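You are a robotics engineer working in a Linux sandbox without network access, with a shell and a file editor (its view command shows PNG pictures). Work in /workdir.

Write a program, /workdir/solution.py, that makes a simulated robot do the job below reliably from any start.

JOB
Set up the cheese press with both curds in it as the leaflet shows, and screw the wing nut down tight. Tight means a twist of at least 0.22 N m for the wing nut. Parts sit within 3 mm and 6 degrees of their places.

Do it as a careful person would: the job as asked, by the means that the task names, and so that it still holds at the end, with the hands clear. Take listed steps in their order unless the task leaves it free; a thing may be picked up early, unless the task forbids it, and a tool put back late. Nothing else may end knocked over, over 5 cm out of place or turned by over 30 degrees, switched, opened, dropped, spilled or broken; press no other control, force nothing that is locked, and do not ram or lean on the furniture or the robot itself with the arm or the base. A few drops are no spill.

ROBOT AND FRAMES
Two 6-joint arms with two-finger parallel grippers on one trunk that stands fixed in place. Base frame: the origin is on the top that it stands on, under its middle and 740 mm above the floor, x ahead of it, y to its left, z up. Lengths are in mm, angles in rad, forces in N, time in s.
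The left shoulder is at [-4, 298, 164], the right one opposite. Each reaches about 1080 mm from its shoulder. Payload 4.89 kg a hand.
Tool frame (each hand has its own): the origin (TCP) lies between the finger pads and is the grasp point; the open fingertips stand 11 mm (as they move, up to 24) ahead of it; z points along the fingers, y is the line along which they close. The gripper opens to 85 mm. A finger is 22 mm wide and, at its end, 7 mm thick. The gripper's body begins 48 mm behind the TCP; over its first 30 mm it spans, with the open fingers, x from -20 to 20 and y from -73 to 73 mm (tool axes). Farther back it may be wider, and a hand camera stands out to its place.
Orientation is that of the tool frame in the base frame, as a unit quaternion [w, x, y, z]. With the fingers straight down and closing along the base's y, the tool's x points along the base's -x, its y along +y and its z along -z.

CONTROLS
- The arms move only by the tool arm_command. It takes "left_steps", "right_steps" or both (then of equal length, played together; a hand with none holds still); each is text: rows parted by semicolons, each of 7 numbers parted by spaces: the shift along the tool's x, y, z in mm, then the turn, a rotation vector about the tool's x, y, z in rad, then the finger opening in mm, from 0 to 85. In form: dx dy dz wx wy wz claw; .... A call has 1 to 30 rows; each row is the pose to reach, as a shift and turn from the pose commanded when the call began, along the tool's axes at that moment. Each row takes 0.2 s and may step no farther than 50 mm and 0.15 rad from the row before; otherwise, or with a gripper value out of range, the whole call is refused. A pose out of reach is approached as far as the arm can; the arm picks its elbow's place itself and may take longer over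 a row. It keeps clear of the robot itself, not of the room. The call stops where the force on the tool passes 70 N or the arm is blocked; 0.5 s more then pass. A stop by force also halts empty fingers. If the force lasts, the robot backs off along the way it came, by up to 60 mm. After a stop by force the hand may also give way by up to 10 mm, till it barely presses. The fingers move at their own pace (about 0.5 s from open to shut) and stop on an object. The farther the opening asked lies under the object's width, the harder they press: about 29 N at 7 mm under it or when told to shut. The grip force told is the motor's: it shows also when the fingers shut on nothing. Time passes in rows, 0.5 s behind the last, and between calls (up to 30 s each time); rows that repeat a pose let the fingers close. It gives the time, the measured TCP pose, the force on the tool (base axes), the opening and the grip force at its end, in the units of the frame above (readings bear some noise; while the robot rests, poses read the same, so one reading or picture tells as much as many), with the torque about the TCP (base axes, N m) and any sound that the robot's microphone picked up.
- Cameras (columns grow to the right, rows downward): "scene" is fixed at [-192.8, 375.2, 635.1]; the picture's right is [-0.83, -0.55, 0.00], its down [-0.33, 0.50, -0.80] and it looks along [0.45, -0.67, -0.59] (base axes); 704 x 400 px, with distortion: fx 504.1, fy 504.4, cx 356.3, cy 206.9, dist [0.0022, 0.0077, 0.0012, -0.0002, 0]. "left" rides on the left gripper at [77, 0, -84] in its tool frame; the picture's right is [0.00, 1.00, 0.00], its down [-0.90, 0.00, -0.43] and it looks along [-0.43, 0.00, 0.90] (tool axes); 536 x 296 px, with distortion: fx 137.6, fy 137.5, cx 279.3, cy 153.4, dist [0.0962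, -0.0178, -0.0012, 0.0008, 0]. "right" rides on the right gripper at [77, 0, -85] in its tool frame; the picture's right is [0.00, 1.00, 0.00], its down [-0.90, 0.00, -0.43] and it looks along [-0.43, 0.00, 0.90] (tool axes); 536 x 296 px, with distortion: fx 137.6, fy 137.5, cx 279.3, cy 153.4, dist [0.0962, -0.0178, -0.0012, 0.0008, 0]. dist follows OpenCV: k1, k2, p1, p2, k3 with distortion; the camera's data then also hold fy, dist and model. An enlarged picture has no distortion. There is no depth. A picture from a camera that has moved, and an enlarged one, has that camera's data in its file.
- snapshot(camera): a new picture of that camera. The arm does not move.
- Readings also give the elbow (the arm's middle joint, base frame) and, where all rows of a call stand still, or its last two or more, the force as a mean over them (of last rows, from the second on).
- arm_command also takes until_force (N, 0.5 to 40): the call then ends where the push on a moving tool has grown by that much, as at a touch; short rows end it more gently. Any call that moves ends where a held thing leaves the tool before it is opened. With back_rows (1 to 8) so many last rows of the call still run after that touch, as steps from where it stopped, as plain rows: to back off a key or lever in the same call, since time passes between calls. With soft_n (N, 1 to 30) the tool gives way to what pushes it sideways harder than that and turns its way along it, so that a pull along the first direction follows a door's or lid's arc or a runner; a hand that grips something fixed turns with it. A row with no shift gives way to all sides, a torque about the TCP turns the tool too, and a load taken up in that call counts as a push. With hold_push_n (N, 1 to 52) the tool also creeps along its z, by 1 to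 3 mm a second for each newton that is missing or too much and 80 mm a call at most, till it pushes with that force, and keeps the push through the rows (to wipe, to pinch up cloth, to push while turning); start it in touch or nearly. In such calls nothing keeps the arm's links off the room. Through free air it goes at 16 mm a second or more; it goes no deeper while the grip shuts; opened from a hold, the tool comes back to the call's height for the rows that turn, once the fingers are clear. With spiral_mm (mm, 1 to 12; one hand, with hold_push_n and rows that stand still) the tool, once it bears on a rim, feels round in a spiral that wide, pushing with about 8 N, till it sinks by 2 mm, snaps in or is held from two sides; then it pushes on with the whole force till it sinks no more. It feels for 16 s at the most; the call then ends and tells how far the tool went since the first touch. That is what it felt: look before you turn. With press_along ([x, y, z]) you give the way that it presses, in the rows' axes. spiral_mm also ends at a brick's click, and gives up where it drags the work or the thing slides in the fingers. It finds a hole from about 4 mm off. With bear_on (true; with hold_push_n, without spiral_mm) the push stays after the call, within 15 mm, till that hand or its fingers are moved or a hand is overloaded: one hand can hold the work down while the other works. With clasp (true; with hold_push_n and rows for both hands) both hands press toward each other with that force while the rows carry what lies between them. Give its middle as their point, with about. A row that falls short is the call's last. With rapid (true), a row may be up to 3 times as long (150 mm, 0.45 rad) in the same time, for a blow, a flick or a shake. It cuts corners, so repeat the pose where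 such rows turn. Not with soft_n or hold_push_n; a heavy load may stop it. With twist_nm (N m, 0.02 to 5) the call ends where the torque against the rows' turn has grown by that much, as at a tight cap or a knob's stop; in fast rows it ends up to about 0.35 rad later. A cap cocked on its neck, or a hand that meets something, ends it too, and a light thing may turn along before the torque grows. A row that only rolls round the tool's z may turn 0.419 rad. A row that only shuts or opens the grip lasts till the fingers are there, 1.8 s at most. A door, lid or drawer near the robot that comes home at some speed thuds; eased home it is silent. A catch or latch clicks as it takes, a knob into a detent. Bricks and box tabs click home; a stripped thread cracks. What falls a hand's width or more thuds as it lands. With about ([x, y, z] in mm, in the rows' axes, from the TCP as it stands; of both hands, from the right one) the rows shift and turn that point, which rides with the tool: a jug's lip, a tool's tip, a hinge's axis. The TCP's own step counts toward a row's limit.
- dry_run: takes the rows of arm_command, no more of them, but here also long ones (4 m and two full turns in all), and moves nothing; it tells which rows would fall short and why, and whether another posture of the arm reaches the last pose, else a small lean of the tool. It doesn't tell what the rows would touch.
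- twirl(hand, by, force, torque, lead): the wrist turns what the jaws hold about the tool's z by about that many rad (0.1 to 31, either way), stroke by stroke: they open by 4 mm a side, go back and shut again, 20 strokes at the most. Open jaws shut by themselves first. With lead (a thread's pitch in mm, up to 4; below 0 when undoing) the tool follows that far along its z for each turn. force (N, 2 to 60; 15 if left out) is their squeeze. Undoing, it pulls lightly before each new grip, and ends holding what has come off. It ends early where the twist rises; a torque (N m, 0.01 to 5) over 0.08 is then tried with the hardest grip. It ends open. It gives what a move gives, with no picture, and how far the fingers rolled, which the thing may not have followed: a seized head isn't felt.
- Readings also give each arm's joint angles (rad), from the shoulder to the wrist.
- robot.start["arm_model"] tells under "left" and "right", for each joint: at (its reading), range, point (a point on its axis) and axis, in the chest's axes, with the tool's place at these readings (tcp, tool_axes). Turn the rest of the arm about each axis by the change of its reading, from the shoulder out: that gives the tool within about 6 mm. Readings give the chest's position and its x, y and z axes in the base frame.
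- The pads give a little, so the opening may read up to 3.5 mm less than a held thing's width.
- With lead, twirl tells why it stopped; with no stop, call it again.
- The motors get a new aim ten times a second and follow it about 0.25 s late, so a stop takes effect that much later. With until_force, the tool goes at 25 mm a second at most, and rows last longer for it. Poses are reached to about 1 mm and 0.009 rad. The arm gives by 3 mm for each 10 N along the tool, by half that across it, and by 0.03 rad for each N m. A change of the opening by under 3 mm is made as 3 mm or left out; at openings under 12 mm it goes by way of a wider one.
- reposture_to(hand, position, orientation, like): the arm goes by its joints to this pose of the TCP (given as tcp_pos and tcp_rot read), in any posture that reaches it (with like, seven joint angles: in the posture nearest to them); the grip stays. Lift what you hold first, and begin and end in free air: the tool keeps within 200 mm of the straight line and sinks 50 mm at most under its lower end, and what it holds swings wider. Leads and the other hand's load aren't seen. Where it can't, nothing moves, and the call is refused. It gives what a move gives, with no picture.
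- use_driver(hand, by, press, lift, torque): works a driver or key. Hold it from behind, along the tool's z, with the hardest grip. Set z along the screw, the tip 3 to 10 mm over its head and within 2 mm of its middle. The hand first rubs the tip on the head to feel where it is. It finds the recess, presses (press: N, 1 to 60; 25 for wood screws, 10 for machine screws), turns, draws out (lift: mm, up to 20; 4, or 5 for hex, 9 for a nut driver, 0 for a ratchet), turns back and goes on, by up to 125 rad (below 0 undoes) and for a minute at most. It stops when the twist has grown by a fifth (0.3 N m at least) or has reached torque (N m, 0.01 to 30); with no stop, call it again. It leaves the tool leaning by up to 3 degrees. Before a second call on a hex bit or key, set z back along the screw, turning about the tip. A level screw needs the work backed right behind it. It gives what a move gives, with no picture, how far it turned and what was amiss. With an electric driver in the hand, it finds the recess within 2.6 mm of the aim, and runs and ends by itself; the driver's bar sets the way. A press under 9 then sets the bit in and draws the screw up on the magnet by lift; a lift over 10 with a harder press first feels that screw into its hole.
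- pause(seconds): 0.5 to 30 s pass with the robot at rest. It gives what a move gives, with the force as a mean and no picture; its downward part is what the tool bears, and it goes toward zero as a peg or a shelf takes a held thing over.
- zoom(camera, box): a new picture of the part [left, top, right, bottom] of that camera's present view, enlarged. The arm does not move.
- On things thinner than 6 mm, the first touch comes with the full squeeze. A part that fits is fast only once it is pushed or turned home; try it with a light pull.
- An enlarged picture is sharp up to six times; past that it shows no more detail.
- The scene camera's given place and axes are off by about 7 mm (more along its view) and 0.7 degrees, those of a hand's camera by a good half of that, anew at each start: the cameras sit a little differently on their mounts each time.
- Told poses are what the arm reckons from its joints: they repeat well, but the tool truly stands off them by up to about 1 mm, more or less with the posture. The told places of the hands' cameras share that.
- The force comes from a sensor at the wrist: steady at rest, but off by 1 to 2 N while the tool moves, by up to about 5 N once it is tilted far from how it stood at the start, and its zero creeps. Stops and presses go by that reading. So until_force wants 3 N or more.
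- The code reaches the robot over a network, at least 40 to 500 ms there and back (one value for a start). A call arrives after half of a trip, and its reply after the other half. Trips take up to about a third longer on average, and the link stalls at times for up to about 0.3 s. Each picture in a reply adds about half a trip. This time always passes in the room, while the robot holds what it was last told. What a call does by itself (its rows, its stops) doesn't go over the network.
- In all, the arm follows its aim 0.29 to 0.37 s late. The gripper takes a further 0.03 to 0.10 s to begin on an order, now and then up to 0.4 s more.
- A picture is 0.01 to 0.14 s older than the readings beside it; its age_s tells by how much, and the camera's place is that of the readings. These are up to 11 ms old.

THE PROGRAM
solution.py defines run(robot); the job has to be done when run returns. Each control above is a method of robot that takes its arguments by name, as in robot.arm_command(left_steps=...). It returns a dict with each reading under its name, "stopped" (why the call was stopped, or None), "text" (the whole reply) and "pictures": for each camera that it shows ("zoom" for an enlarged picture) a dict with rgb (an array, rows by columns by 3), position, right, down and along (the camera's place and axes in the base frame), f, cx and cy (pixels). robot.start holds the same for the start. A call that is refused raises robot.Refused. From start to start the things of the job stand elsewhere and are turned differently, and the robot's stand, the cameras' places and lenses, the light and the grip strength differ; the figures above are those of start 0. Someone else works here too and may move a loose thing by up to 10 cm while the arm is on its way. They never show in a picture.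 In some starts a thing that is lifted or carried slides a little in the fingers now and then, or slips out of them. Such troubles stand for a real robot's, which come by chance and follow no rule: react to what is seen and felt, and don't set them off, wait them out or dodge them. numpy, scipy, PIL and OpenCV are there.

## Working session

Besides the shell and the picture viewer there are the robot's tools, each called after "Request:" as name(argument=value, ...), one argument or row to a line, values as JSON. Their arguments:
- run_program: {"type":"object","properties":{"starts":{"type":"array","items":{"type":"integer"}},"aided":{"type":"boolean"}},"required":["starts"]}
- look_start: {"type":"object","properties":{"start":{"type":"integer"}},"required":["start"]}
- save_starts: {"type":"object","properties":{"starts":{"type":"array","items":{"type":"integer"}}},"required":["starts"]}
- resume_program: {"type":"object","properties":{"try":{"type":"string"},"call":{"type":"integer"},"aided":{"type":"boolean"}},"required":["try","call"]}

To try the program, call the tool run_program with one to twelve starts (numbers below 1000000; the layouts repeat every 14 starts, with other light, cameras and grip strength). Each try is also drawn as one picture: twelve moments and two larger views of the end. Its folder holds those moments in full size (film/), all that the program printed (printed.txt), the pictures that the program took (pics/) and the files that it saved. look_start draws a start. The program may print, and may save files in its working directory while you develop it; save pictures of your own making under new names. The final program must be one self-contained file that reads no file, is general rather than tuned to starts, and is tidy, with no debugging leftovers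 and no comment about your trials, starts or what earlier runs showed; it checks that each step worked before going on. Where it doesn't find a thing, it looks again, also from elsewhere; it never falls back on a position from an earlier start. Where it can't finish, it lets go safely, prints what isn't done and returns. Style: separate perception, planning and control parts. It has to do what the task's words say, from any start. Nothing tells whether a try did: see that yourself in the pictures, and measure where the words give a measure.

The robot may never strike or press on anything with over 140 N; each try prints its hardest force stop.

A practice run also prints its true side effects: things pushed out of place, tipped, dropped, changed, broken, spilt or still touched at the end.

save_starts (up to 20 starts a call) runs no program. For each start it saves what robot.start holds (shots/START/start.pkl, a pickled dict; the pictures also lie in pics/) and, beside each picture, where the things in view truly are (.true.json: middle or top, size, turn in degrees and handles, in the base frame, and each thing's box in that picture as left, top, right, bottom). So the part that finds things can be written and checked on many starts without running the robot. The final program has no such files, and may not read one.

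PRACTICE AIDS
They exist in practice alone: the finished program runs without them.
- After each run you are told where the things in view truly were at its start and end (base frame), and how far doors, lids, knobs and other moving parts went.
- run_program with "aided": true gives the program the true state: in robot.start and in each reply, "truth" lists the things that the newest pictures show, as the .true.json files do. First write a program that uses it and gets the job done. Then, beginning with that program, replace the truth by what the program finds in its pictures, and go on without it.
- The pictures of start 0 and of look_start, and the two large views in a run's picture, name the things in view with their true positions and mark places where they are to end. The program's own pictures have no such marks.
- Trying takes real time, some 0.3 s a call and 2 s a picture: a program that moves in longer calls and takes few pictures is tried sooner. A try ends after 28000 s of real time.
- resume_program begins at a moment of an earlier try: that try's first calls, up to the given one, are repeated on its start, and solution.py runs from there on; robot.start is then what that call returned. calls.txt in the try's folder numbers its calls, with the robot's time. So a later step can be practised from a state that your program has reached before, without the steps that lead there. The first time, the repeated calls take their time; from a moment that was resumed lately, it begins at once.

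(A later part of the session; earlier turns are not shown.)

```bash
cd /workdir; ls; wc -l src/*.py; cat src/s4_job.py
```

```text
dev
pics
runs
shots
solution.py
src
start0
  317 src/s0_geometry.py
  229 src/s1a_fit.py
  220 src/s1b_scan.py
  102 src/s2a_arm.py
  289 src/s2b_plan.py
  158 src/s3_control.py
  528 src/s4_job.py
 1843 total


# ======================================================================================
# THE JOB
# ======================================================================================

PAN_TOP = BOARD_TOP + PAN_FLOOR
CURD_TOP = PAN_TOP + MOULD_FLOOR + CURD.height
BAR_TOP = CURD_TOP + FOLLOWER_SHOULDER + BAR.height
WASHER_TOP = BAR_TOP + SPRING.height + WASHER.height
THREAD_START = ROD_TOP - 6   # the nut slips on this far before the thread takes it
SIDES = (SEAT_OFFSET, -SEAT_OFFSET)
LEAFLET = [
    Seat(PAN, 0, BOARD_TOP, ROD_TOP),
    *(Seat(MOULD, side, PAN_TOP, BOARD_TOP + 10) for side in SIDES),
    *(Seat(CURD, side, PAN_TOP + MOULD_FLOOR, PAN_TOP + MOULD.height) for side in SIDES),
    *(Seat(FOLLOWER, side, CURD_TOP, PAN_TOP + MOULD.height) for side in SIDES),
    Seat(BAR, 0, BAR_TOP - BAR.height, ROD_TOP),
    Seat(SPRING, 0, BAR_TOP, ROD_TOP),
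    Seat(WASHER, 0, BAR_TOP + SPRING.height, ROD_TOP),
    Seat(NUT, 0, THREAD_START, ROD_TOP),
]
LEEWAY = {MOULD: 0.7, CURD: 0.5, FOLLOWER: 0.0}   # how far a part may go in off the middle of its guide
TIGHT, AIMED_TWIST = 0.22, 0.30   # N m: what the job asks, and what is applied to be sure of it
RUNNING_TWIST = 0.1               # N m: more than a free nut takes
BEARING = 12.0                    # N: the push that keeps the press from turning along
ATTEMPTS = 6                      # for each step

OVERHEAD = 380.0   # the hand clears all that stands on the table at this height
# Where the hand looks from: distance and bearing from the arm's foot, and its heading.
SURVEY = [(330, -60, -150), (330, -25, -120), (480, -15, -90), (580, -10, -30), (640, 0, -80), (660, 18, -20),
          (720, 42, 0), (620, 50, 0), (560, 68, 0), (480, 48, -30), (330, 70, -20), (330, 40, -50),
          (330, 10, -80), (480, 15, -30)]
SECOND_SURVEY = [(420, 0, 40), (420, 35, 100), (600, 30, 90), (640, 65, 40), (520, 80, 60), (360, 60, 30),
                 (330, 20, -20), (330, -15, -60), (420, -35, -50), (330, -80, -110)]
# How it looks at the rod's tip: heading from the outward direction, tilt, and a shift along the tool's x.
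CLOSE_LOOKS = [(-140, 0, 0), (-90, 0.4, 0), (-90, -0.5, 0), (0, 0, -70), (60, 0, 0), (90, -0.4, -40)]


def last_seat(shape):
    return [seat for seat in LEAFLET if seat.shape is shape][-1]


def seats_before(shape):
    return LEAFLET[:LEAFLET.index(last_seat(shape))]


class Missing(Trouble):
    """A part is not where it was seen before."""

    def __init__(self, part):
        super().__init__(f"the {part.shape.name} is not where it was")


class Workshop:
    """The robot at the table, with what it knows about the things on it."""

    def __init__(self, robot):
        self.robot = robot
        self.hand, self.arm, self.mount = Hand(robot, "right"), Arm(robot.start, "right"), Mount()
        self.fixtures, self.clutter = MAST, np.zeros((0, 3))
        self.press, self.props, self.loose, self.built = None, [], [], {}
        self.load, self.hold = None, None   # the held part, with its pose in the tool frame, and how it is held
        self.depth_error = 0.0
        self.overview, self.table = [], None   # the last survey's views, and the table's colour

    # ---- getting about and looking ----

    @property
    def parts(self):
        return [self.press, *self.built.values(), *self.props, *self.loose] if self.press else []

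    @property
    def opening(self):
        return max(self.hand.opening, self.hand.width)

    @property
    def rod_end(self):
        return Part(ROD_END, self.press.pose @ shift(z=ROD_TOP))

    def space(self, *without, ahead=()):
        """The room among the things, without some parts. The seats ahead count as amply filled."""
        low = self.clutter[:, 2] < LOW
        clouds = [part.cloud for part in self.parts if part not in without]
        clouds += [apply(self.press.pose, 1.1 * apply(seat.home(np.eye(4)), seat.shape.cloud)) for seat in ahead]
        return Space(self.arm, self.fixtures, np.vstack([self.clutter[~low], *clouds]), self.clutter[low])

    def screens(self, target):
        return [part.screen for part in self.parts if part is not target and flat_gap(part.pose, target.pose) < 200
                and not (target.shape is ROD_END and part is self.press)]

    def travel(self, *goals):
        """Go to the first of the goals to which there is a way."""
        for goal in goals:
            legs = self.space().route(self.hand.aim, goal, self.opening, self.load)
            if legs:
                return self.hand.move(*legs)
            log("no route", self.hand.aim[:3, 3], goal[:3, 3])
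        raise Trouble("there is no free way for the arm")

    def look(self, part=None, margin=8.0):
        """A view of the part, or of all that lies ahead of the fingers."""
        points = None
        if part:
            low, high = part.shape.solid.bounds
            points = apply(part.pose, list(itertools.product(*zip(low - margin, high + margin))))
        picture = self.hand.picture(points)
        screens = [(gripper(round(self.hand.width))[2], self.hand.pose)]
        centres, radii = beads(np.vstack([self.fixtures, self.arm.capsules(self.hand.joints)[:5]]))
        if self.load:
            screens.append((self.load.shape.solid, self.hand.pose @ self.load.pose))
        if part:
            eye = np.array(picture["position"])
            nearer = length(centres - eye) - radii < length(part.middle - eye)
            centres, radii = centres[nearer], radii[nearer]
        elif self.load:
            cloud = apply(self.hand.pose, self.load.cloud[::5])
            centres, radii = np.vstack([centres, cloud]), np.r_[radii, np.full(len(cloud), 8.0)]
        return View(picture, self.mount, screens, (centres, radii))

    def clear_the_view(self):
        """Raise both hands and turn the left arm out of the way."""
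        hand, arm = Hand(self.robot, "left"), Arm(self.robot.start, "left")
        for each in (self.hand, hand):
            each.move([shift(z=max(OVERHEAD - each.aim[2, 3], 0)) @ each.aim])
        hand.move(arm.sweep(hand.aim, tool_down([500, 820, OVERHEAD + 120], 0.5)))
        self.fixtures = np.vstack([MAST, arm.capsules(hand.joints) + [0, 0, 0, 0, 0, 0, ARM_BERTH]])

    def survey(self, stations):
        views = []
        for distance, bearing, heading in stations:
            position = apply(placed(self.arm.foot * [1, 1, 0], np.radians(bearing)), [distance, 0, OVERHEAD])
            station = tool_down(position, np.radians(heading))
            if self.hand.aim[2, 3] < OVERHEAD - 5:
                self.travel(station)
            else:
                self.hand.move(self.arm.sweep(self.hand.aim, station))
            views.append(self.look())
        return views

    def take_stock(self):
        """Find the press and all parts that are still to go on it, from more places if one is missing."""
        self.overview = []
        for stations in (SURVEY, SECOND_SURVEY):
            self.overview += self.survey(stations)
            if self.table is None:
                self.table = table_colour(self.overview)
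                Scan(self.overview, self.table).calibrate()
            missing = self.sort_out(Scan(self.overview, self.table))
            if not missing:
                return
        raise Trouble(f"the {missing[0].name} was not found")

    def sort_out(self, scan):
        """Take over what the scan shows. Returns the shapes that it doesn't show."""
        pose = scan.find_press(self.press and self.press.pose, self.built.values())
        if pose is None:
            return [PRESS]
        self.press = self.press or Part(PRESS, pose)
        self.move_press(pose @ inverse(self.press.pose))
        self.props, self.loose, missing = [], [], []
        for shape in (SLATE, PEG_BLOCK):
            self.props += scan.find(shape, 1, self.parts)
        seats = [seat for seat in LEAFLET if seat not in self.built]
        held = collections.Counter([self.load.shape] if self.load else [])
        for shape, count in (collections.Counter(seat.shape for seat in seats) - held).items():
            next_up = shape is seats[0].shape and not self.load
            found = scan.find(shape, count, self.parts, [seats[0].home(pose)] if next_up else [])
            self.loose += found
            missing += [shape] * (count - len(found))
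        self.clutter = scan.clutter(self.parts, np.vstack([self.fixtures, self.arm.capsules(self.hand.joints)[:1]]))
        log("stock", [(p.shape.name, p.middle.round().tolist(), round(np.degrees(lean_of(p.pose)))) for p in self.parts], missing)
        return missing

    def calibrate_camera(self):
        """Look at the rod's tip from all round, and find from that and the survey how the camera sits."""
        tip, close = self.rod_end, []
        outward = np.arctan2(*(tip.middle - self.arm.foot)[1::-1])
        for heading, tilt, aside in CLOSE_LOOKS:
            tool = tool_down(tip.pose[:3, 3], outward + np.radians(heading), tilt) @ shift(aside, 0, -60)
            if np.isfinite(self.space().discomfort([tool], self.opening)):
                self.travel(tool)
                close.append(self.look(tip, 15))
                self.refit(self.rod_end, close[-1:], 2.5)
        large = [part for part in self.parts if part.shape in (PRESS, PAN, MOULD) and abs(part.pose[2, 3]) < 3]
        sightings = [(part, self.overview, on_table(part.shape)) for part in large]
        quality = calibrate(self.mount, [*sightings, (tip, close, on_table(ROD_END))])
        log("mount", self.mount.error[:3, 3], rotation_of(self.mount.error) * 1000, quality, len(close), tip.pose[:3, 3], self.press.pose[:3, 3])

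    def refit(self, part, views, reach, tilt=0.0):
        """Fit a part to the views, letting it be off by about reach mm."""
        lying = abs(part.pose[2, 2]) < 0.9
        spin = 0.2 if part.shape is NUT or lying else reach / part.shape.radius * bool(part.shape.period)
        pose, quality = fit(part.shape, part.pose, views, [reach, reach, min(reach, 1.5), tilt, tilt, spin],
                            screens=self.screens(part))
        log("refit", part.shape.name, len(views), (pose - part.pose)[:3, 3], np.degrees(wrapped(yaw_of(pose) - yaw_of(part.pose))), np.degrees(lean_of(pose)), quality, show=(views, part.shape, pose, self.screens(part)))
        if quality < FOUND:
            raise Missing(part)
        part.pose = pose

    def inspect(self, part, tool, through=False, tilt=0.0):
        """Measure a part from two places near the tool pose. Returns the views."""
        views = []
        for pose in vantages(self.space(), tool, self.opening, self.load, part, self.screens(part), through):
            self.travel(pose, tool)
            views.append(self.look(part))
        self.refit(part, views, 2.5, tilt)
        return views

    def check_load(self, unmoved=False):
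        """Measure how the held part lies between the fingers.

        A single picture misjudges the depth a little. It shows by how much while the part is still unmoved.
        """
        load, self.load = self.load, None
        view, tool = self.look(Part(load.shape, self.hand.pose @ load.pose), 10), self.hand.pose
        sight = unit(load.middle - CAMERA[:3, 3])
        expected = tool @ shift(*sight * self.depth_error * (not unmoved)) @ load.pose
        frame = tool @ shift(z=finger_reach(self.hand.width) - 6)
        sag = 0.03 if load.shape is PAN else 0.006
        shape = CURD.squeezed(self.hand.width) if load.shape is CURD else load.shape
        pose, quality = fit(shape, expected, [view], [1.0, 0.5, 1.0, sag, 0.03, 0.006], frame)
        loose = [3.5, 0.5, 3.5, sag, 0.12, 0.006]
        slid, better = fit(shape, expected, [view], loose, frame)
        if better > quality + 0.05:
            pose, quality = slid, better
        if quality < 0.5:
            view = self.look(Part(load.shape, expected), 10 + load.shape.radius / 2)
            swings = [nudged(expected, frame, np.r_[0, 0, 3, Y * angle]) for angle in np.arange(-0.8, 0.9, 0.2)]
            swung, better = max((fit(shape, swing, [view], loose, frame) for swing in swings), key=lambda f: f[1])
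            if better > quality + 0.12:
                pose, quality = swung, better
        log("slid" if separation(pose, expected) > 6 else "held", (inverse(tool) @ (pose - expected))[:3, 3], np.degrees(rotation_of(inverse(expected) @ pose)), quality)
        found = Part(load.shape, inverse(tool) @ pose if quality > 0.25 else inverse(tool) @ expected)
        if unmoved:
            self.depth_error = (found.middle - load.middle) @ sight
        self.load = Part(load.shape, shift(*-sight * self.depth_error) @ found.pose)
        log("load", load.shape.name, self.load.middle - load.middle, np.degrees(rotation_of(inverse(load.pose) @ self.load.pose)), self.depth_error, quality, better, show=([view], shape, tool @ self.load.pose, []))

    # ---- taking and setting down ----

    def take(self, part, seat):
        """Pick a loose part up. Returns whether it can be seated as it is held."""
        grasp, direct = choose_grasp(self.space(part), part, seat, self.press.pose)
        if grasp is None:
            raise Trouble(f"the hand can't get at the {part.shape.name}")
        log("grasp", part.shape.name, grasp.hold, np.degrees(PI - lean_of(grasp.tool)), grasp.cost, direct)
        part.pose = grasp.part
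        self.hand.opening = grasp.hold.opening
        leaning = abs(part.pose[2, 2]) < 0.9995
        self.inspect(part, backed(part.pose @ grasp.tool, STANDOFF), True, 0.05 * leaning)
        tool = part.pose @ grasp.tool
        self.hand.move([backed(tool, STANDOFF - 10)], step=15.0)
        blocked = self.hand.feel(tool, 20) and separation(self.hand.pose, tool) > 2.5
        if blocked or not (self.hand.cradle if part.shape is CURD else self.hand.grip)(grasp.hold.width):
            log("no grip", blocked, (self.hand.pose - tool)[:3, 3], self.hand.width, self.hand.squeeze)
            self.hand.release(grasp.hold.opening)
            self.hand.move([backed(tool, STANDOFF)])
            raise Missing(part)
        self.load, self.hold = Part(part.shape, inverse(self.hand.pose) @ part.pose), grasp.hold
        self.loose.remove(part)
        self.check_load(unmoved=True)
        self.hand.move([shift(z=16) @ tool], step=8.0)
        self.check_load()
        return direct

    def let_go(self):
        """Open the fingers and draw back."""
        shape, self.load = self.load.shape, None
        if shape is CURD:   # it slides straight down between fingers that only just open
            for opening in self.hand.opening + np.array([3.2, 6.4]):
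                self.hand.release(opening)
        self.hand.release(min(self.hold.opening, self.hold.width + 12))
        self.hand.move([shift(z=30) @ self.hand.aim], step=10.0)

    def set_aside(self):
        """Stand the held part on the table. Returns it."""
        shape, grip = self.load.shape, inverse(self.load.pose)
        space = self.space(ahead=seats_before(shape))
        spot = free_spot(space, Part(shape, self.hand.pose @ self.load.pose), self.hold, grip, self.press.pose)
        if spot is None:
            raise Trouble(f"there is no room to set the {shape.name} down")
        log("aside", spot[:3, 3])
        self.travel(shift(z=12) @ spot @ grip)
        self.check_load()
        grip = inverse(self.load.pose)
        self.hand.move([shift(z=8) @ spot @ grip], step=15.0)
        self.hand.feel(shift(z=-3) @ spot @ grip, 6, 3)
        self.let_go()
        self.loose.append(Part(shape, spot))
        return self.loose[-1]

    def make_way(self, wanted):
        """Stand aside each part that keeps the hand from the wanted one, or that the growing press would shut in."""
        for part in [part for part in self.loose if part is not wanted]:
            hinders = (flat_gap(part.pose, wanted.pose) < 200 and not can_take(self.space(wanted), wanted)
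                       and can_take(self.space(wanted, part), wanted))
            shut_in = (flat_gap(part.pose, self.press.pose) < 220
                       and not can_take(self.space(part, ahead=seats_before(part.shape)), part))
            if (hinders or shut_in) and can_take(self.space(part), part):
                log("aside", part.shape.name, hinders, shut_in)
                self.take(part, last_seat(part.shape))
                self.set_aside()

    # ---- seating ----

    def move_press(self, change):
        for part in (self.press, *self.built.values()):
            part.pose = change @ part.pose

    def guide(self, seat):
        """The part that gives a seat beside the rod its place."""
        shape = PAN if seat.shape is MOULD else MOULD
        return next(part for s, part in self.built.items() if s.shape is shape and s.offset in (0, seat.offset))

    def home(self, seat):
        """A part's place on the press, or as near to that as its guide leaves room for."""
        home = seat.home(self.press.pose)
        if not seat.offset:
            return home
        centre = apply(self.guide(seat).pose, X * seat.offset * (seat.shape is MOULD))[:2]
        stray = home[:2, 3] - centre
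        x, y = centre + unit(stray) * min(length(stray), LEEWAY[seat.shape])
        return placed([x, y, seat.level], yaw_of(self.press.pose))

    def sight(self, seat, tool):
        """Measure the seat from near the tool pose."""
        if seat.offset:
            views = self.inspect(self.guide(seat), tool)
            if seat.shape is MOULD:
                pose, _ = fit(PRESS, self.press.pose, views, [1, 1, 1, 0, 0, 0.005], screens=self.screens(self.press))
                self.press.pose = placed([*pose[:2, 3], self.press.pose[2, 3]], yaw_of(pose))
            return
        tip = self.rod_end
        self.inspect(tip, tool)
        self.move_press(shift(*(tip.pose - self.rod_end.pose)[:2, 3]))
        if seat.shape in (PAN, BAR):
            before = self.press.pose
            self.refit(self.press, [self.look(self.press)], 1.0)
            turned, self.press.pose = yaw_of(inverse(before) @ self.press.pose), before
            self.move_press(before @ turn(Z * turned) @ inverse(before))

    def line_up(self, seat, aside):
        """Bring the held part to just above its seat. Returns the pose in which it is to go home.

        aside shifts that pose across the line along which the fingers close.
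        """
        shape, rise, grip = seat.shape, seat.entry - seat.level, inverse(self.load.pose)
        planned = self.home(seat)
        if shape is NUT:
            target, _ = way_to_screw(self.space(), [planned @ turn(Z * k * PI / 8) for k in range(16)], grip)
        else:
            _, target = way_to_set(self.space(), shape, planned, seat.entry, self.hold, grip)
        if target is None:
            self.set_aside()
            raise Trouble(f"the hand has no room to seat the {shape.name}")
        self.sight(seat, shift(z=rise + 14) @ target @ grip)
        target = shift(*aside * unit(np.cross((target @ grip)[:3, 1], Z))) @ self.home(seat) @ inverse(planned) @ target
        self.travel(shift(z=rise + 12) @ target @ grip)
        self.check_load()
        if length(rotation_of(self.load.pose @ grip)) > 0.14:
            self.set_aside()
            raise Trouble(f"the {shape.name} turned in the fingers")
        self.hand.move([shift(z=rise + 4) @ target @ inverse(self.load.pose)], step=15.0)
        return target

    def lower(self, seat, target):
        """Feel the held part into its seat. True if it got there."""
        shape, rise, grip = seat.shape, seat.entry - seat.level, inverse(self.load.pose)
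        home = release_pose(shape, target, grip, seat.entry + target[2, 3] - seat.level, self.hold.width)
        deepest = shift(z=0 if shape in (CURD, FOLLOWER) else -3) @ home
        touched = rise > 10 and self.hand.feel(shift(z=rise - 7) @ target @ grip, 5)
        if not touched and rise > 25:
            touched = self.hand.feel(shift(z=12) @ home, 25)
        if not touched:
            touched = self.hand.feel(deepest, 5, 3)
        log("lowered", touched, (self.hand.pose - home)[:3, 3], self.hand.force)
        if shape in (NUT, MOULD) and (self.hand.pose - home)[2, 3] > (1 if shape is NUT else 2):
            self.hand.feel(deepest, 4, 6)   # a chamfer centres these under a firmer push
            log("pushed", (self.hand.pose - home)[:3, 3], self.hand.force)
        return (self.hand.pose - home)[2, 3] < (1 if shape is NUT else 3)

    def put(self, seat):
        """Bring the held part home, measuring anew each time that it catches on something. Returns it."""
        for aside in (0.0, 0.0, 0.9, -0.9):
            target = self.line_up(seat, aside)
            above = self.hand.aim
            if self.lower(seat, target):
                self.let_go()
                self.loose.append(Part(seat.shape, target))
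                return self.loose[-1]
            self.hand.move([shift(z=10) @ above], step=8.0)
            self.check_load()
        self.set_aside()
        raise Trouble(f"the {seat.shape.name} did not go home")

    def lookout(self, part):
        """A tool pose over a part of the press."""
        if flat_gap(self.hand.aim, part.pose) < 100 and self.hand.aim[2, 3] < ROD_TOP + 100:
            return shift(z=max(part.middle[2] + 45 - self.hand.aim[2, 3], 0)) @ self.hand.aim
        return tool_down([*part.middle[:2], ROD_TOP + 70], np.arctan2(*(part.middle - self.arm.foot)[1::-1]))

    def confirm(self, seat, part):
        """Look at a part from two sides, and count it as built in if it is home. True if it is."""
        self.inspect(part, self.lookout(part), tilt=min(1.5 / part.shape.radius, 0.04))
        home = self.home(seat)
        log("confirm", (part.middle - Part(part.shape, home).middle), is_home(part.shape, part.pose, home))
        if is_home(part.shape, part.pose, home):
            self.loose.remove(part)
            yaw = yaw_of(home) + wrapped(yaw_of(part.pose) - yaw_of(home), PI)
            self.built[seat] = Part(part.shape, placed([*part.middle[:2], seat.level], yaw))
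        return seat in self.built

    def fit_part(self, seat):
        """One step of the leaflet."""
        if self.load and self.load.shape is not seat.shape:
            self.set_aside()
        if not self.load:
            home = self.home(seat)
            part = min((p for p in self.loose if p.shape is seat.shape), key=lambda p: flat_gap(p.pose, home))
            if flat_gap(part.pose, home) < 15 and self.confirm(seat, part):
                return
            self.make_way(part)
            if not self.take(part, seat):
                self.take(self.set_aside(), seat)
        if not self.confirm(seat, self.put(seat)):
            raise Trouble(f"the {seat.shape.name} is not home")

    # ---- screwing ----

    def stroke(self, nut, sweep, before):
        """Grip the nut and turn it by sweep, or until it is tight.

        before is the twist that the nut has taken so far. Returns the twist that it has taken now.
        """
        hand, start, angle, sink = self.hand, self.hand.aim, 0.0, 0.0
        idle_twist, idle_push = hand.torque[2], hand.force[2]
        if not hand.grip(HOLDS[NUT][0].width):
            log("regrip failed", hand.width, hand.squeeze)
            hand.release(WING_ROOM)
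            raise Missing(nut)
        if before < RUNNING_TWIST:
            rows = [screwed(start, nut.pose, a) for a in np.arange(PI / 24, sweep + 0.01, PI / 24)]
            hand.play([*rows, rows[-1]], twist_nm=RUNNING_TWIST)
            angle = length(rotation_of(inverse(start) @ hand.aim))
        twists = [0.0, hand.torque[2] - idle_twist]
        log("stroke", np.degrees(sweep), np.degrees(angle), twists[-1], hand.pose[2, 3], hand.force, hand.width, truth=("press base", "wing nut"))
        while angle < sweep - 0.02 and np.mean(twists[-2:]) < AIMED_TWIST and twists[-1] < 1.2 * AIMED_TWIST:
            angle = min(angle + np.interp(max(before, *twists[-2:]), (0.12, 0.2, 0.26), (0.12, 0.06, 0.03)), sweep)
            sink = np.clip(sink + np.clip(0.15 * (BEARING + idle_push - hand.force[2]), -1.2, 1.2), 0, 6)
            hand.play([shift(z=-sink) @ screwed(start, nut.pose, angle)] * 2)
            twists.append(hand.torque[2] - idle_twist)
            log("step", np.degrees(angle), twists[-1], sink, hand.pose[2, 3], hand.force, hand.width, truth=("press base", "wing nut"))
        if sink:
            hand.play([screwed(start, nut.pose, angle - 0.05)] * 2)
        hand.release(WING_ROOM)
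        nut.pose = screwed(nut.pose, nut.pose, angle)
        return max(twists[-2:])

    def tighten(self):
        """Screw the nut down, stroke by stroke, until it bears on the washer and takes the twist."""
        nut, grip, twist = self.built[LEAFLET[-1]], HOLDS[NUT][0].tool(0), 0.0
        self.hand.opening = WING_ROOM
        for count in range(30):
            pose, sweep = way_to_screw(self.space(nut), NUT.guises(nut.pose), grip)
            if pose is None:
                raise Trouble("the hand has no room to turn the wing nut")
            nut.pose = pose
            if count:
                self.hand.move(self.arm.sweep(self.hand.aim, pose @ grip))
            else:
                self.inspect(nut, backed(pose @ grip, STANDOFF), True)
                self.hand.feel(nut.pose @ grip, 20)
            twist = self.stroke(nut, sweep, TIGHT if not count and pose[2, 3] < WASHER_TOP + 2 else twist)
            self.refit(nut, [self.look(nut)], 0.4)
            if twist >= AIMED_TWIST:
                break
        self.hand.move([shift(z=40) @ self.hand.aim], step=10.0)
        self.inspect(nut, self.lookout(nut))
        log("tight", twist, nut.pose[:3, 3])
        if twist < TIGHT or nut.pose[2, 3] > WASHER_TOP + 1.5:
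            raise Trouble("the wing nut is not down tight")

    # ---- getting over troubles ----

    def recover(self):
        """Get clear, see what the hand holds, and look over the table again."""
        if not self.hand.holding:
            self.load = None
        if self.hand.aim[2, 3] < OVERHEAD - 30:
            self.hand.move([shift(z=25) @ self.hand.aim], step=8.0)
        self.take_stock()

    def persist(self, step, *arguments):
        """Do a step; when it goes wrong, look at how things stand now and try again."""
        for attempt in range(ATTEMPTS):
            try:
                if attempt or not self.press:
                    self.recover()
                return step(*arguments)
            except Trouble as trouble:
                print(f"Trouble: {trouble}.")
                log("trouble")
        raise Trouble("too many attempts went wrong")

    def stand_down(self):
        """Put down what is held and raise the hand."""
        with contextlib.suppress(Trouble):
            if self.load and self.hand.holding:
                self.set_aside()
        with contextlib.suppress(Trouble):
            self.hand.move([shift(z=max(ROD_TOP + 130 - self.hand.aim[2, 3], 0)) @ self.hand.aim], step=20.0)


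def run(robot):
    workshop = Workshop(robot)
    try:
        workshop.clear_the_view()
        workshop.persist(workshop.calibrate_camera)
        for seat in LEAFLET:
            workshop.persist(workshop.fit_part, seat)
            log("built", seat.shape.name)
        workshop.persist(workshop.tighten)
        print("The press is set up and the wing nut is tight.")
    except (Trouble, robot.Refused) as trouble:
        left = [f"putting the {seat.shape.name} on" for seat in LEAFLET if seat not in workshop.built]
        print(f"Stopped: {trouble}. Not done: {', '.join([*left, 'tightening the wing nut'])}.")
    workshop.stand_down()
```

```bash
cd /workdir; cat src/s0_geometry.py; cat src/s3_control.py
```

```text
"""Assemble the cheese press as its leaflet shows and screw the wing nut tight.

The right hand does the work and looks with its own camera; the left one stands aside.
Lengths are in mm and angles in rad. A pose is a 4 x 4 matrix in the base frame.

    GEOMETRY    poses and the shapes of the kit and the hand
    PERCEPTION  finding the parts and fitting their outlines to pictures
    PLANNING    arm kinematics, clearances, grasps and paths
    CONTROL     moving, gripping, feeling and taking pictures
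    THE JOB     the leaflet's steps, each with its check
"""
import collections
import contextlib
import copy
import functools
import itertools
from dataclasses import dataclass, field

import cv2
import numpy as np
from scipy import ndimage
from scipy.spatial import cKDTree
from scipy.spatial.transform import Rotation

# ======================================================================================
# GEOMETRY
# ======================================================================================

PI = np.pi
X, Y, Z = np.eye(3)


def shift(x=0.0, y=0.0, z=0.0):
    pose = np.eye(4)
    pose[:3, 3] = x, y, z
    return pose


def turn(rotation_vector):
    pose = np.eye(4)
    pose[:3, :3] = cv2.Rodrigues(np.array(rotation_vector, float))[0]
    return pose


def placed(position, yaw=0.0):
    return shift(*position) @ turn(Z * yaw)


def inverse(pose):
    result = np.eye(4)
    result[:3, :3] = pose[:3, :3].T
    result[:3, 3] = -pose[:3, :3].T @ pose[:3, 3]
    return result


def apply(pose, points):
    return np.asarray(points, float) @ pose[:3, :3].T + pose[:3, 3]


def rotation_of(pose):
    return Rotation.from_matrix(pose[:3, :3]).as_rotvec()


def yaw_of(pose):
    return np.arctan2(pose[1, 0], pose[0, 0])


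def lean_of(pose):
    """The angle between the pose's z and the vertical."""
    return np.arccos(np.clip(pose[2, 2], -1, 1))


def wrapped(angle, period=2 * PI):
    return (angle + period / 2) % period - period / 2


def length(vectors):
    return np.linalg.norm(vectors, axis=-1)


def unit(vectors):
    return vectors / (length(vectors)[..., None] + 1e-12)


def flat_gap(pose, other):
    return length(pose[:2, 3] - other[:2, 3])


def between(start, end, share):
    """The pose at that share of the straight way from start to end."""
    pose = start @ turn(rotation_of(inverse(start) @ end) * share)
    pose[:3, 3] = start[:3, 3] + share * (end[:3, 3] - start[:3, 3])
    return pose


def tool_down(position, heading, tilt=0.0):
    """A hand that points down, with its camera looking toward heading; tilt raises that look."""
    return placed(position, heading) @ turn(Y * (PI - tilt))


class Solid:
    """A union of boxes (x0, x1, y0, y1, z0, z1) and upright tubes (x, y, bore, radius, z0, z1)."""

    def __init__(self, boxes=(), tubes=()):
        boxes = np.sort(np.array(boxes, float).reshape(-1, 3, 2), axis=2)
        self.low, self.high = boxes[..., 0], boxes[..., 1]
        self.tubes = np.array(tubes, float).reshape(-1, 6)
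        around = [[(x - r, x + r), (y - r, y + r), (z0, z1)] for x, y, _, r, z0, z1 in self.tubes]
        self.corners = np.array([corner for box in [*boxes, *around] for corner in itertools.product(*box)])
        self.bounds = self.corners.min(axis=0), self.corners.max(axis=0)

    def distance(self, points):
        """How far each point lies outside; below zero inside."""
        points = points[:, None]
        over = np.maximum(self.low - points, points - self.high)
        x, y, bore, radius, z0, z1 = self.tubes.T
        radial = np.hypot(points[..., 0] - x, points[..., 1] - y)
        ring = np.stack([np.maximum(radial - radius, np.where(bore > 0, bore - radial, -radius)),
                         np.maximum(z0 - points[..., 2], points[..., 2] - z1)], axis=-1)
        gaps = [length(np.maximum(d, 0)) + np.minimum(d.max(axis=-1), 0) for d in (over, ring)]
        return np.hstack(gaps).min(axis=1)

    def hides(self, points, eye, grow):
        """Whether the solid, grown by that much, stands between each point and the eye."""
        points = points[:, None]
        ray = eye - points + 1e-7
        a, b = (self.low - grow - points) / ray, (self.high + grow - points) / ray
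        enter, leave = np.minimum(a, b).max(axis=-1), np.maximum(a, b).min(axis=-1)
        hidden = (np.maximum(enter, 0) < np.minimum(leave, 1)).any(axis=1)

        x, y, bore, radius, z0, z1 = self.tubes.T
        a, b = (z0 - grow - points[..., 2]) / ray[..., 2], (z1 + grow - points[..., 2]) / ray[..., 2]
        dx, dy = points[..., 0] - x, points[..., 1] - y
        square = ray[..., 0] ** 2 + ray[..., 1] ** 2
        nearest = -(dx * ray[..., 0] + dy * ray[..., 1]) / square
        miss = (dx ** 2 + dy ** 2) / square - nearest ** 2
        outer = np.sqrt(np.maximum((radius + grow) ** 2 / square - miss, 0))
        inner = np.sqrt(np.maximum(np.where(bore > 0, bore - grow, 0) ** 2 / square - miss, 0))
        enter = np.maximum(np.maximum(np.minimum(a, b), nearest - outer), 0)
        leave = np.minimum(np.minimum(np.maximum(a, b), nearest + outer), 1)
        through_bore = (nearest - inner <= enter) & (leave <= nearest + inner)
        return hidden | ((enter < leave) & ~through_bore).any(axis=1)

    def surface(self, spacing):
        def span(a, b):
            return np.linspace(a, b, int(np.ceil((b - a) / spacing)) + 1)

        points = []
        for low, high in zip(self.low, self.high):
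            grid = np.stack(np.meshgrid(*map(span, low, high)), axis=-1).reshape(-1, 3)
            points.append(grid[((grid == low) | (grid == high)).any(axis=1)])
        for x, y, bore, radius, z0, z1 in self.tubes:
            for r, z in itertools.product(span(bore, radius), span(z0, z1)):
                if r == radius or z in (z0, z1):
                    points.append(ring(r, z, x, y, count=int(2 * PI * r / spacing) + 3)[0])
        return np.vstack(points)


def ring(radius, z, x=0.0, y=0.0, count=None):
    """Points and tangents along a level circle."""
    angle = np.linspace(0, 2 * PI, count or int(np.clip(2.5 * radius, 24, 56)), endpoint=False)
    cos, sin, zero = np.cos(angle), np.sin(angle), np.zeros_like(angle)
    return np.c_[x + radius * cos, y + radius * sin, z + zero], np.c_[-sin, cos, zero]


def line(start, end, count=None):
    start, end = np.array(start, float), np.array(end, float)
    count = count or int(np.clip(1.6 * np.sqrt(length(end - start)), 3, 24))
    share = (np.arange(count)[:, None] + 0.5) / count
    return start + share * (end - start), np.tile(unit(end - start), (count, 1))


def rectangle(half_x, half_y, z):
    corners = [(half_x, half_y, z), (-half_x, half_y, z), (-half_x, -half_y, z), (half_x, -half_y, z)]
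    return [line(corners[k - 1], corners[k]) for k in range(4)]


def block(half_x, half_y, z0, z1):
    uprights = [line((sx * half_x, sy * half_y, z0), (sx * half_x, sy * half_y, z1))
                for sx in (-1, 1) for sy in (-1, 1)]
    return rectangle(half_x, half_y, z0) + rectangle(half_x, half_y, z1) + uprights


class Shape:
    """A part in its own frame: it stands on z = 0 and its long side lies along x.

    edges are its sharp edges, posts its upright cylinders (radius, z0, z1), whose outline depends
    on the eye. It looks the same again after a turn by period; 0 means that it is round. A
    reversible part is the same upside down.
    """

    def __init__(self, name, solid, edges, posts=(), period=0.0, reversible=False):
        self.name, self.solid, self.posts, self.period, self.reversible = name, solid, posts, period, reversible
        self.points = np.vstack([points for points, _ in edges])
        self.tangents = np.vstack([tangents for _, tangents in edges])
        self.cloud = solid.surface(5.0)
        self.height = self.cloud[:, 2].max()
        self.radius = length(self.cloud[:, :2]).max()
        self.scale = np.ones(3)

    def squeezed(self, width):
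        """The same shape, with its outline pressed to that width along y."""
        shape = copy.copy(self)
        shape.scale = np.array([1, width / (2 * self.radius), 1])
        return shape

    def guises(self, pose):
        """All poses that put the shape where this one does."""
        if not self.period and lean_of(pose) > 0.02:
            pose = pose @ turn(Z * np.arctan2(pose[2, 1], pose[2, 0]))
        flips = [np.eye(4), shift(z=self.height) @ turn(Y * PI)][:1 + self.reversible]
        return [pose @ flip @ turn(Z * spin) for flip in flips
                for spin in np.arange(0, 2 * PI - 0.01, self.period or PI / 12)]

    def outline(self, eye):
        """The edge points and their tangents that an eye at that place sees."""
        edges, eye = [(self.points, self.tangents)], eye / self.scale
        bearing, away = np.arctan2(eye[1], eye[0]), length(eye[:2])
        for radius, z0, z1 in self.posts:
            if away > 1.2 * radius:
                for side in bearing + np.array([-1, 1]) * np.arccos(radius / away):
                    x, y = radius * np.cos(side), radius * np.sin(side)
                    edges.append(line((x, y, z0), (x, y, z1), int(3 * np.sqrt(z1 - z0))))
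        points, tangents = (np.vstack(column) for column in zip(*edges))
        seen = ~self.solid.hides(points, eye, -0.12)
        return points[seen] * self.scale, unit(tangents[seen] * self.scale)


def wing_edges():
    profile = [(9, 2.2), (15.3, 5), (21.8, 13.5), (21.2, 19.5), (18.5, 22), (13, 22), (9, 13)]
    return [line((end * x0, side, z0), (end * x1, side, z1))
            for end in (-1, 1) for side in (-2.4, 2.4)
            for (x0, z0), (x1, z1) in zip(profile, profile[1:])]


BOARD_TOP, RAIL_TOP, ROD_TOP, ROD_RADIUS, PITCH = 24.0, 30.0, 180.0, 4.0, 1.25
PAN_FLOOR, MOULD_FLOOR, SEAT_OFFSET, FOLLOWER_SHOULDER = 4.0, 3.0, 52.0, 44.0

PRESS = Shape("press base",
              Solid([(-110, 110, -55, 55, 0, BOARD_TOP), (-70, 70, 43, 51, BOARD_TOP, RAIL_TOP),
                     (-70, 70, -51, -43, BOARD_TOP, RAIL_TOP)], [(0, 0, 0, ROD_RADIUS, BOARD_TOP, ROD_TOP - 1)]),
              block(110, 55, 0, BOARD_TOP) + [ring(3.05, ROD_TOP)]
              + [line((-70, y, RAIL_TOP), (70, y, RAIL_TOP)) for y in (-51, -43, 43, 51)],
              [(ROD_RADIUS, BOARD_TOP + 8, ROD_TOP - 2)], PI)
ROD_END = Shape("rod", Solid(tubes=[(0, 0, 0, ROD_RADIUS, -40, -1.8), (0, 0, 0, 3.05, -2, 0)]),
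                [ring(3.05, 0, count=32), ring(ROD_RADIUS, -1.8, count=32)], [(ROD_RADIUS, -40, -2)])
PAN = Shape("whey pan",
            Solid([(-94, 94, -42, 42, 0, PAN_FLOOR), (-94, 94, 40, 42, 0, 16), (-94, 94, -42, -40, 0, 16),
                   (92, 94, -42, 42, 0, 16), (-94, -92, -42, 42, 0, 16)],
                  [(side * SEAT_OFFSET, 0, 34.5, 36.5, 0, 10) for side in (-1, 1)]),
            block(94, 42, 0, 16) + rectangle(92, 40, 16) + [ring(4.75, PAN_FLOOR, count=32)]
            + [ring(radius, 10, side * SEAT_OFFSET, count=32) for side in (-1, 1) for radius in (34.5, 36.5)],
            period=PI)
MOULD = Shape("cheese mould", Solid(tubes=[(0, 0, 29.5, 32.5, 0, 62), (0, 0, 0, 32.5, 0, MOULD_FLOOR)]),
              [ring(32.5, 62), ring(29.5, 62), ring(32.5, 0)], [(32.5, 0, 62)])
CURD = Shape("curd", Solid(tubes=[(0, 0, 0, 27.4, 4, 38), (0, 0, 0, 24.4, 0, 42)]),
             [ring(24.4, 42), ring(27.4, 38), ring(27.4, 4), ring(24.4, 0)], [(27.4, 4, 38)], reversible=True)
FOLLOWER = Shape("follower",
                 Solid(tubes=[(0, 0, 0, 28.5, 0, 10), (0, 0, 0, 11, 10, FOLLOWER_SHOULDER),
                              (0, 0, 0, 3.9, FOLLOWER_SHOULDER, 51), (0, 0, 0, 2.3, 51, 54)]),
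                 [ring(28.5, 0), ring(28.5, 10), ring(11, 10), ring(11, FOLLOWER_SHOULDER), ring(2.3, 54, count=10)],
                 [(11, 10, FOLLOWER_SHOULDER), (3.9, FOLLOWER_SHOULDER, 50)])
BAR = Shape("crossbar", Solid([(-80, 80, -15, 15, 0, 16)]),
            block(80, 15, 0, 16) + [ring(4.7, 16)] + [ring(5.3, 16, side * SEAT_OFFSET) for side in (-1, 1)],
            period=PI, reversible=True)
SPRING = Shape("spring", Solid(tubes=[(0, 0, 6.2, 9.4, 1, 29), (0, 0, 7.3, 8.3, 0, 30)]),
               [ring(9.4, 29), ring(6.2, 29), ring(9.4, 1), ring(6.2, 1)], [(9.4, 1, 29)], reversible=True)
WASHER = Shape("washer", Solid(tubes=[(0, 0, 4.5, 14, 0, 4)]),
               [ring(14, 4, count=48), ring(4.5, 4), ring(14, 0)], reversible=True)
NUT = Shape("wing nut",
            Solid([(end * x0, end * x1, -2.3, 2.3, z0, z1) for end in (-1, 1)
                   for x0, x1, z0, z1 in ((8, 15, 5, 13), (13, 21, 13, 21.7), (10.5, 18, 9, 17))],
                  [(0, 0, 4.2, 9, 0, 11)]),
            [ring(9, 11, count=36), ring(4.2, 11), ring(9, 0)] + wing_edges(), [(9, 0, 11)], PI)
PEG_BLOCK = Shape("peg block", Solid([(-50, 50, -22, 22, 0, 10)]), block(50, 22, 0, 10), period=PI)
SLATE = Shape("slate", Solid([(-78, 78, -36, 36, 0, 8)]), block(78, 36, 0, 8), period=PI)

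OPEN = 85.0


def finger_reach(opening):
    """How far the fingertips stand ahead of the TCP: they swing on links as they close."""
    return np.sqrt(57.15 ** 2 - (opening / 2 - 4.9) ** 2) - 32.3


@functools.lru_cache(maxsize=None)
def gripper(opening):
    """Solids in the tool frame: the fingertips, the rest of the hand, and what the camera sees of it."""
    half, tip = opening / 2, finger_reach(opening)

    def pairs(*finger):
        return [(-x, x, side * max(half + y0, 0), side * min(half + y1, 73), z0, z1)
                for side in (-1, 1) for x, y0, y1, z0, z1 in finger]

    tips = pairs((11, 0, 7, tip - 38, tip), (7.5, 7, 13, tip - 40, tip - 6))
    links = pairs((15, 0, 16, tip - 50, tip - 38), (15, 0, 33, tip - 62, tip - 44), (20, -8, 42, -62, tip - 61))
    body = [(-20, 20, -73, 73, -100, -52), (-59, -30, -20, 20, -125, -82),
            (62, 102, -20, 20, -122, -82), (30, 70, -12, 12, -125, -104)]
    return Solid(tips), Solid(links + body, [(0, 0, 0, 39, -160, -98)]), Solid(tips + links + body[:1])


@dataclass(eq=False)
class Part:
    shape: Shape
    pose: np.ndarray

    @property
    def middle(self):
        return apply(self.pose, Z * self.shape.height / 2)

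    @property
    def cloud(self):
        return apply(self.pose, self.shape.cloud)

    @property
    def screen(self):
        return self.shape.solid, self.pose


# ======================================================================================
# CONTROL
# ======================================================================================

class Trouble(Exception):
    """A step did not go as it should; it may be tried again."""


class Slipped(Trouble):
    """The held part left the fingers."""


def separation(pose, other):
    """How far two poses are apart, a turn counted at 150 mm from its axis."""
    return np.hypot(length((pose - other)[:3, 3]), 150 * length(rotation_of(inverse(pose) @ other)))


def nearest_on(path, pose):
    """The stretch of the path that passes nearest to the pose, and the nearest pose on it."""
    candidates = []
    for a, b in zip(path, path[1:]):
        row, reached = (np.r_[step[:3, 3], 150 * rotation_of(step)] for step in (inverse(a) @ b, inverse(a) @ pose))
        candidates.append(between(a, b, np.clip(row @ reached / (row @ row + 1e-9), 0, 1)))
    return min(enumerate(candidates), key=lambda candidate: separation(candidate[1], pose))


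def paced(start, leg, step):
    """Poses along the leg, at most step mm apart, that begin and end gently."""
    path = [start, *leg]
    sizes = [max(length(b[:3, 3] - a[:3, 3]) / step, length(rotation_of(inverse(a) @ b)) / 0.13, 1e-6)
             for a, b in zip(path, path[1:])]
    marks = np.r_[0, np.cumsum(sizes)]
    if marks[-1] < 0.005:
        return []
    strides = np.r_[0.5, np.ones(int(np.ceil(marks[-1])) - 1), 0.5] if step > 5 else np.ones(int(np.ceil(marks[-1])))
    poses = []
    for mark in np.cumsum(strides) / strides.sum() * marks[-1]:
        k = min(np.searchsorted(marks, mark), len(sizes))
        poses.append(between(path[k - 1], path[k], (mark - marks[k - 1]) / sizes[k - 1]))
    return poses


class Hand:
    """One of the robot's hands. Rows count from its commanded pose, so it keeps track of that as aim."""

    def __init__(self, robot, side):
        self.robot, self.side = robot, side
        self.lens = robot.start["pictures"][side]
        self.note(robot.start)
        self.aim, self.agreed = self.pose, 20
        self.opening = min(self.width, OPEN)
        self.holding = False
        self.camera = inverse(self.pose) @ camera_pose(self.lens)

    def note(self, reply):
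        def reading(name):
            return np.array(reply[f"{self.side}_{name}"], float)

        w, x, y, z = reading("tcp_rot")
        self.pose = shift(*reading("tcp_pos")) @ turn(Rotation.from_quat([x, y, z, w]).as_rotvec())
        self.joints = reading("joint angles")[[0, 1, 3, 4, 5, 6]]
        self.width, self.squeeze = float(reading("grip_width")), float(reading("grip_force"))
        self.force, self.torque = reading("force"), reading("wrist_torque")

    def rows(self, poses):
        steps = [inverse(self.aim) @ pose for pose in poses]
        text = ";".join(" ".join(f"{v:.5f}" for v in (*s[:3, 3], *rotation_of(s), self.opening)) for s in steps)
        return {f"{self.side}_steps": text}

    def play(self, poses, **options):
        """Run through the poses, a row each. Returns why the robot stopped early, or None."""
        while poses:
            swept = np.cumsum([length(rotation_of(inverse(a) @ b)) for a, b in zip([self.aim, *poses], poses)])
            count = int(np.clip((swept < PI + 0.003).sum(), 1, 30))
            start, rows, poses = self.aim, poses[:count], poses[count:]
            reply = self.robot.arm_command(**self.rows(rows), **options)
            self.note(reply)
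            stop = reply["stopped"]
            row, self.aim = nearest_on([start, *rows], self.pose) if stop else (count, rows[-1])
            if "now the measured" in (stop or "") or separation(self.aim, self.pose) > 6:
                self.aim, self.agreed, stop = self.pose, 1, stop or "the arm fell short"
            if self.holding and (self.squeeze < 0.7 or self.width < 1.2):
                self.holding = False
                raise Slipped("the part slipped out of the fingers")
            if stop and "left the tool" in stop:   # a light grip sets this off too; a picture will tell
                rest = [*rows[row:], *poses]
                poses = [*paced(self.aim, rest[:1], 20.0), *rest[1:]]
            elif stop:
                return stop
        return None

    def move(self, *legs, step=40.0):
        """Move through free air along the legs and come to rest. If the arm is held up, it goes back a little."""
        path = [self.aim]
        for leg in legs:
            path += paced(path[-1], leg, step)
        if len(path) == 1:
            return
        stop = self.play([*path[1:], path[-1], path[-1]])
        if stop:
            row, _ = nearest_on(path, self.pose)
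            self.play(paced(self.aim, path[row::-1][:3], 15.0))
            raise Trouble(f"the arm did not get through ({stop})")
        self.agreed += 1
        position = self.aim[:3, 3] + (self.pose - self.aim)[:3, 3] * max(1 / self.agreed, 0.2)
        self.aim = between(self.aim, self.pose, 1 / self.agreed)
        self.aim[:3, 3] = position

    def feel(self, goal, speed, force=4.0):
        """Go toward the goal at that speed (mm/s) until something is touched. True if it was."""
        return bool(self.play([*paced(self.aim, [goal], speed * 0.2), goal], until_force=force))

    def set_fingers(self, opening):
        self.opening = float(np.clip(opening, 0, OPEN))
        self.play([self.aim, self.aim])

    def grip(self, width):
        """Close on a thing of that width. True if it is held."""
        self.set_fingers(width - 8)
        self.holding = max(width - 3.6, 1.4) < self.width < width + 2.5 and self.squeeze > 8
        return self.holding

    def cradle(self, width):
        """Close on a soft thing just enough to carry it, well short of a dent. True if that was done."""
        for _ in range(4):
            self.set_fingers(width - 5.3)
            if self.width < width - 3.7:
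                self.holding = self.squeeze > 0.7
                break
            self.set_fingers(width + 2)
        return self.holding

    def release(self, opening):
        self.holding = False
        self.set_fingers(opening)

    def picture(self, points=None):
        """An enlarged picture that shows these points; without them, all that lies clear of the fingers."""
        height, width = self.lens["rgb"].shape[:2]
        centre = np.array([self.lens["cx"], self.lens["cy"]])
        if points is None:
            box = [centre[0] - 0.27 * width, 0, centre[0] + 0.27 * width, 0.54 * height]
        else:
            local = apply(inverse(self.pose @ self.camera), points)
            flat = (local[:, :2] / np.maximum(local[:, 2:], 10)).clip(-1.8, 1.8)
            square = (flat ** 2).sum(axis=1, keepdims=True).clip(0, 3.5)
            k1, k2 = self.lens["dist"][:2]
            pixels = centre + self.lens["f"] * flat * (1 + k1 * square + k2 * square ** 2)
            low, high = pixels.min(axis=0), pixels.max(axis=0)
            size = np.array([width, height])
            half = size / 2 * np.clip(((high - low + 12) / size).max(), 1 / 6, 1)
            middle = np.clip((low + high) / 2, half, size - half)
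            box = [*(middle - half), *(middle + half)]
        picture = self.robot.zoom(camera=self.side, box=[int(round(v)) for v in box])["pictures"]["zoom"]
        self.pose = camera_pose(picture) @ inverse(self.camera)
        return picture
```

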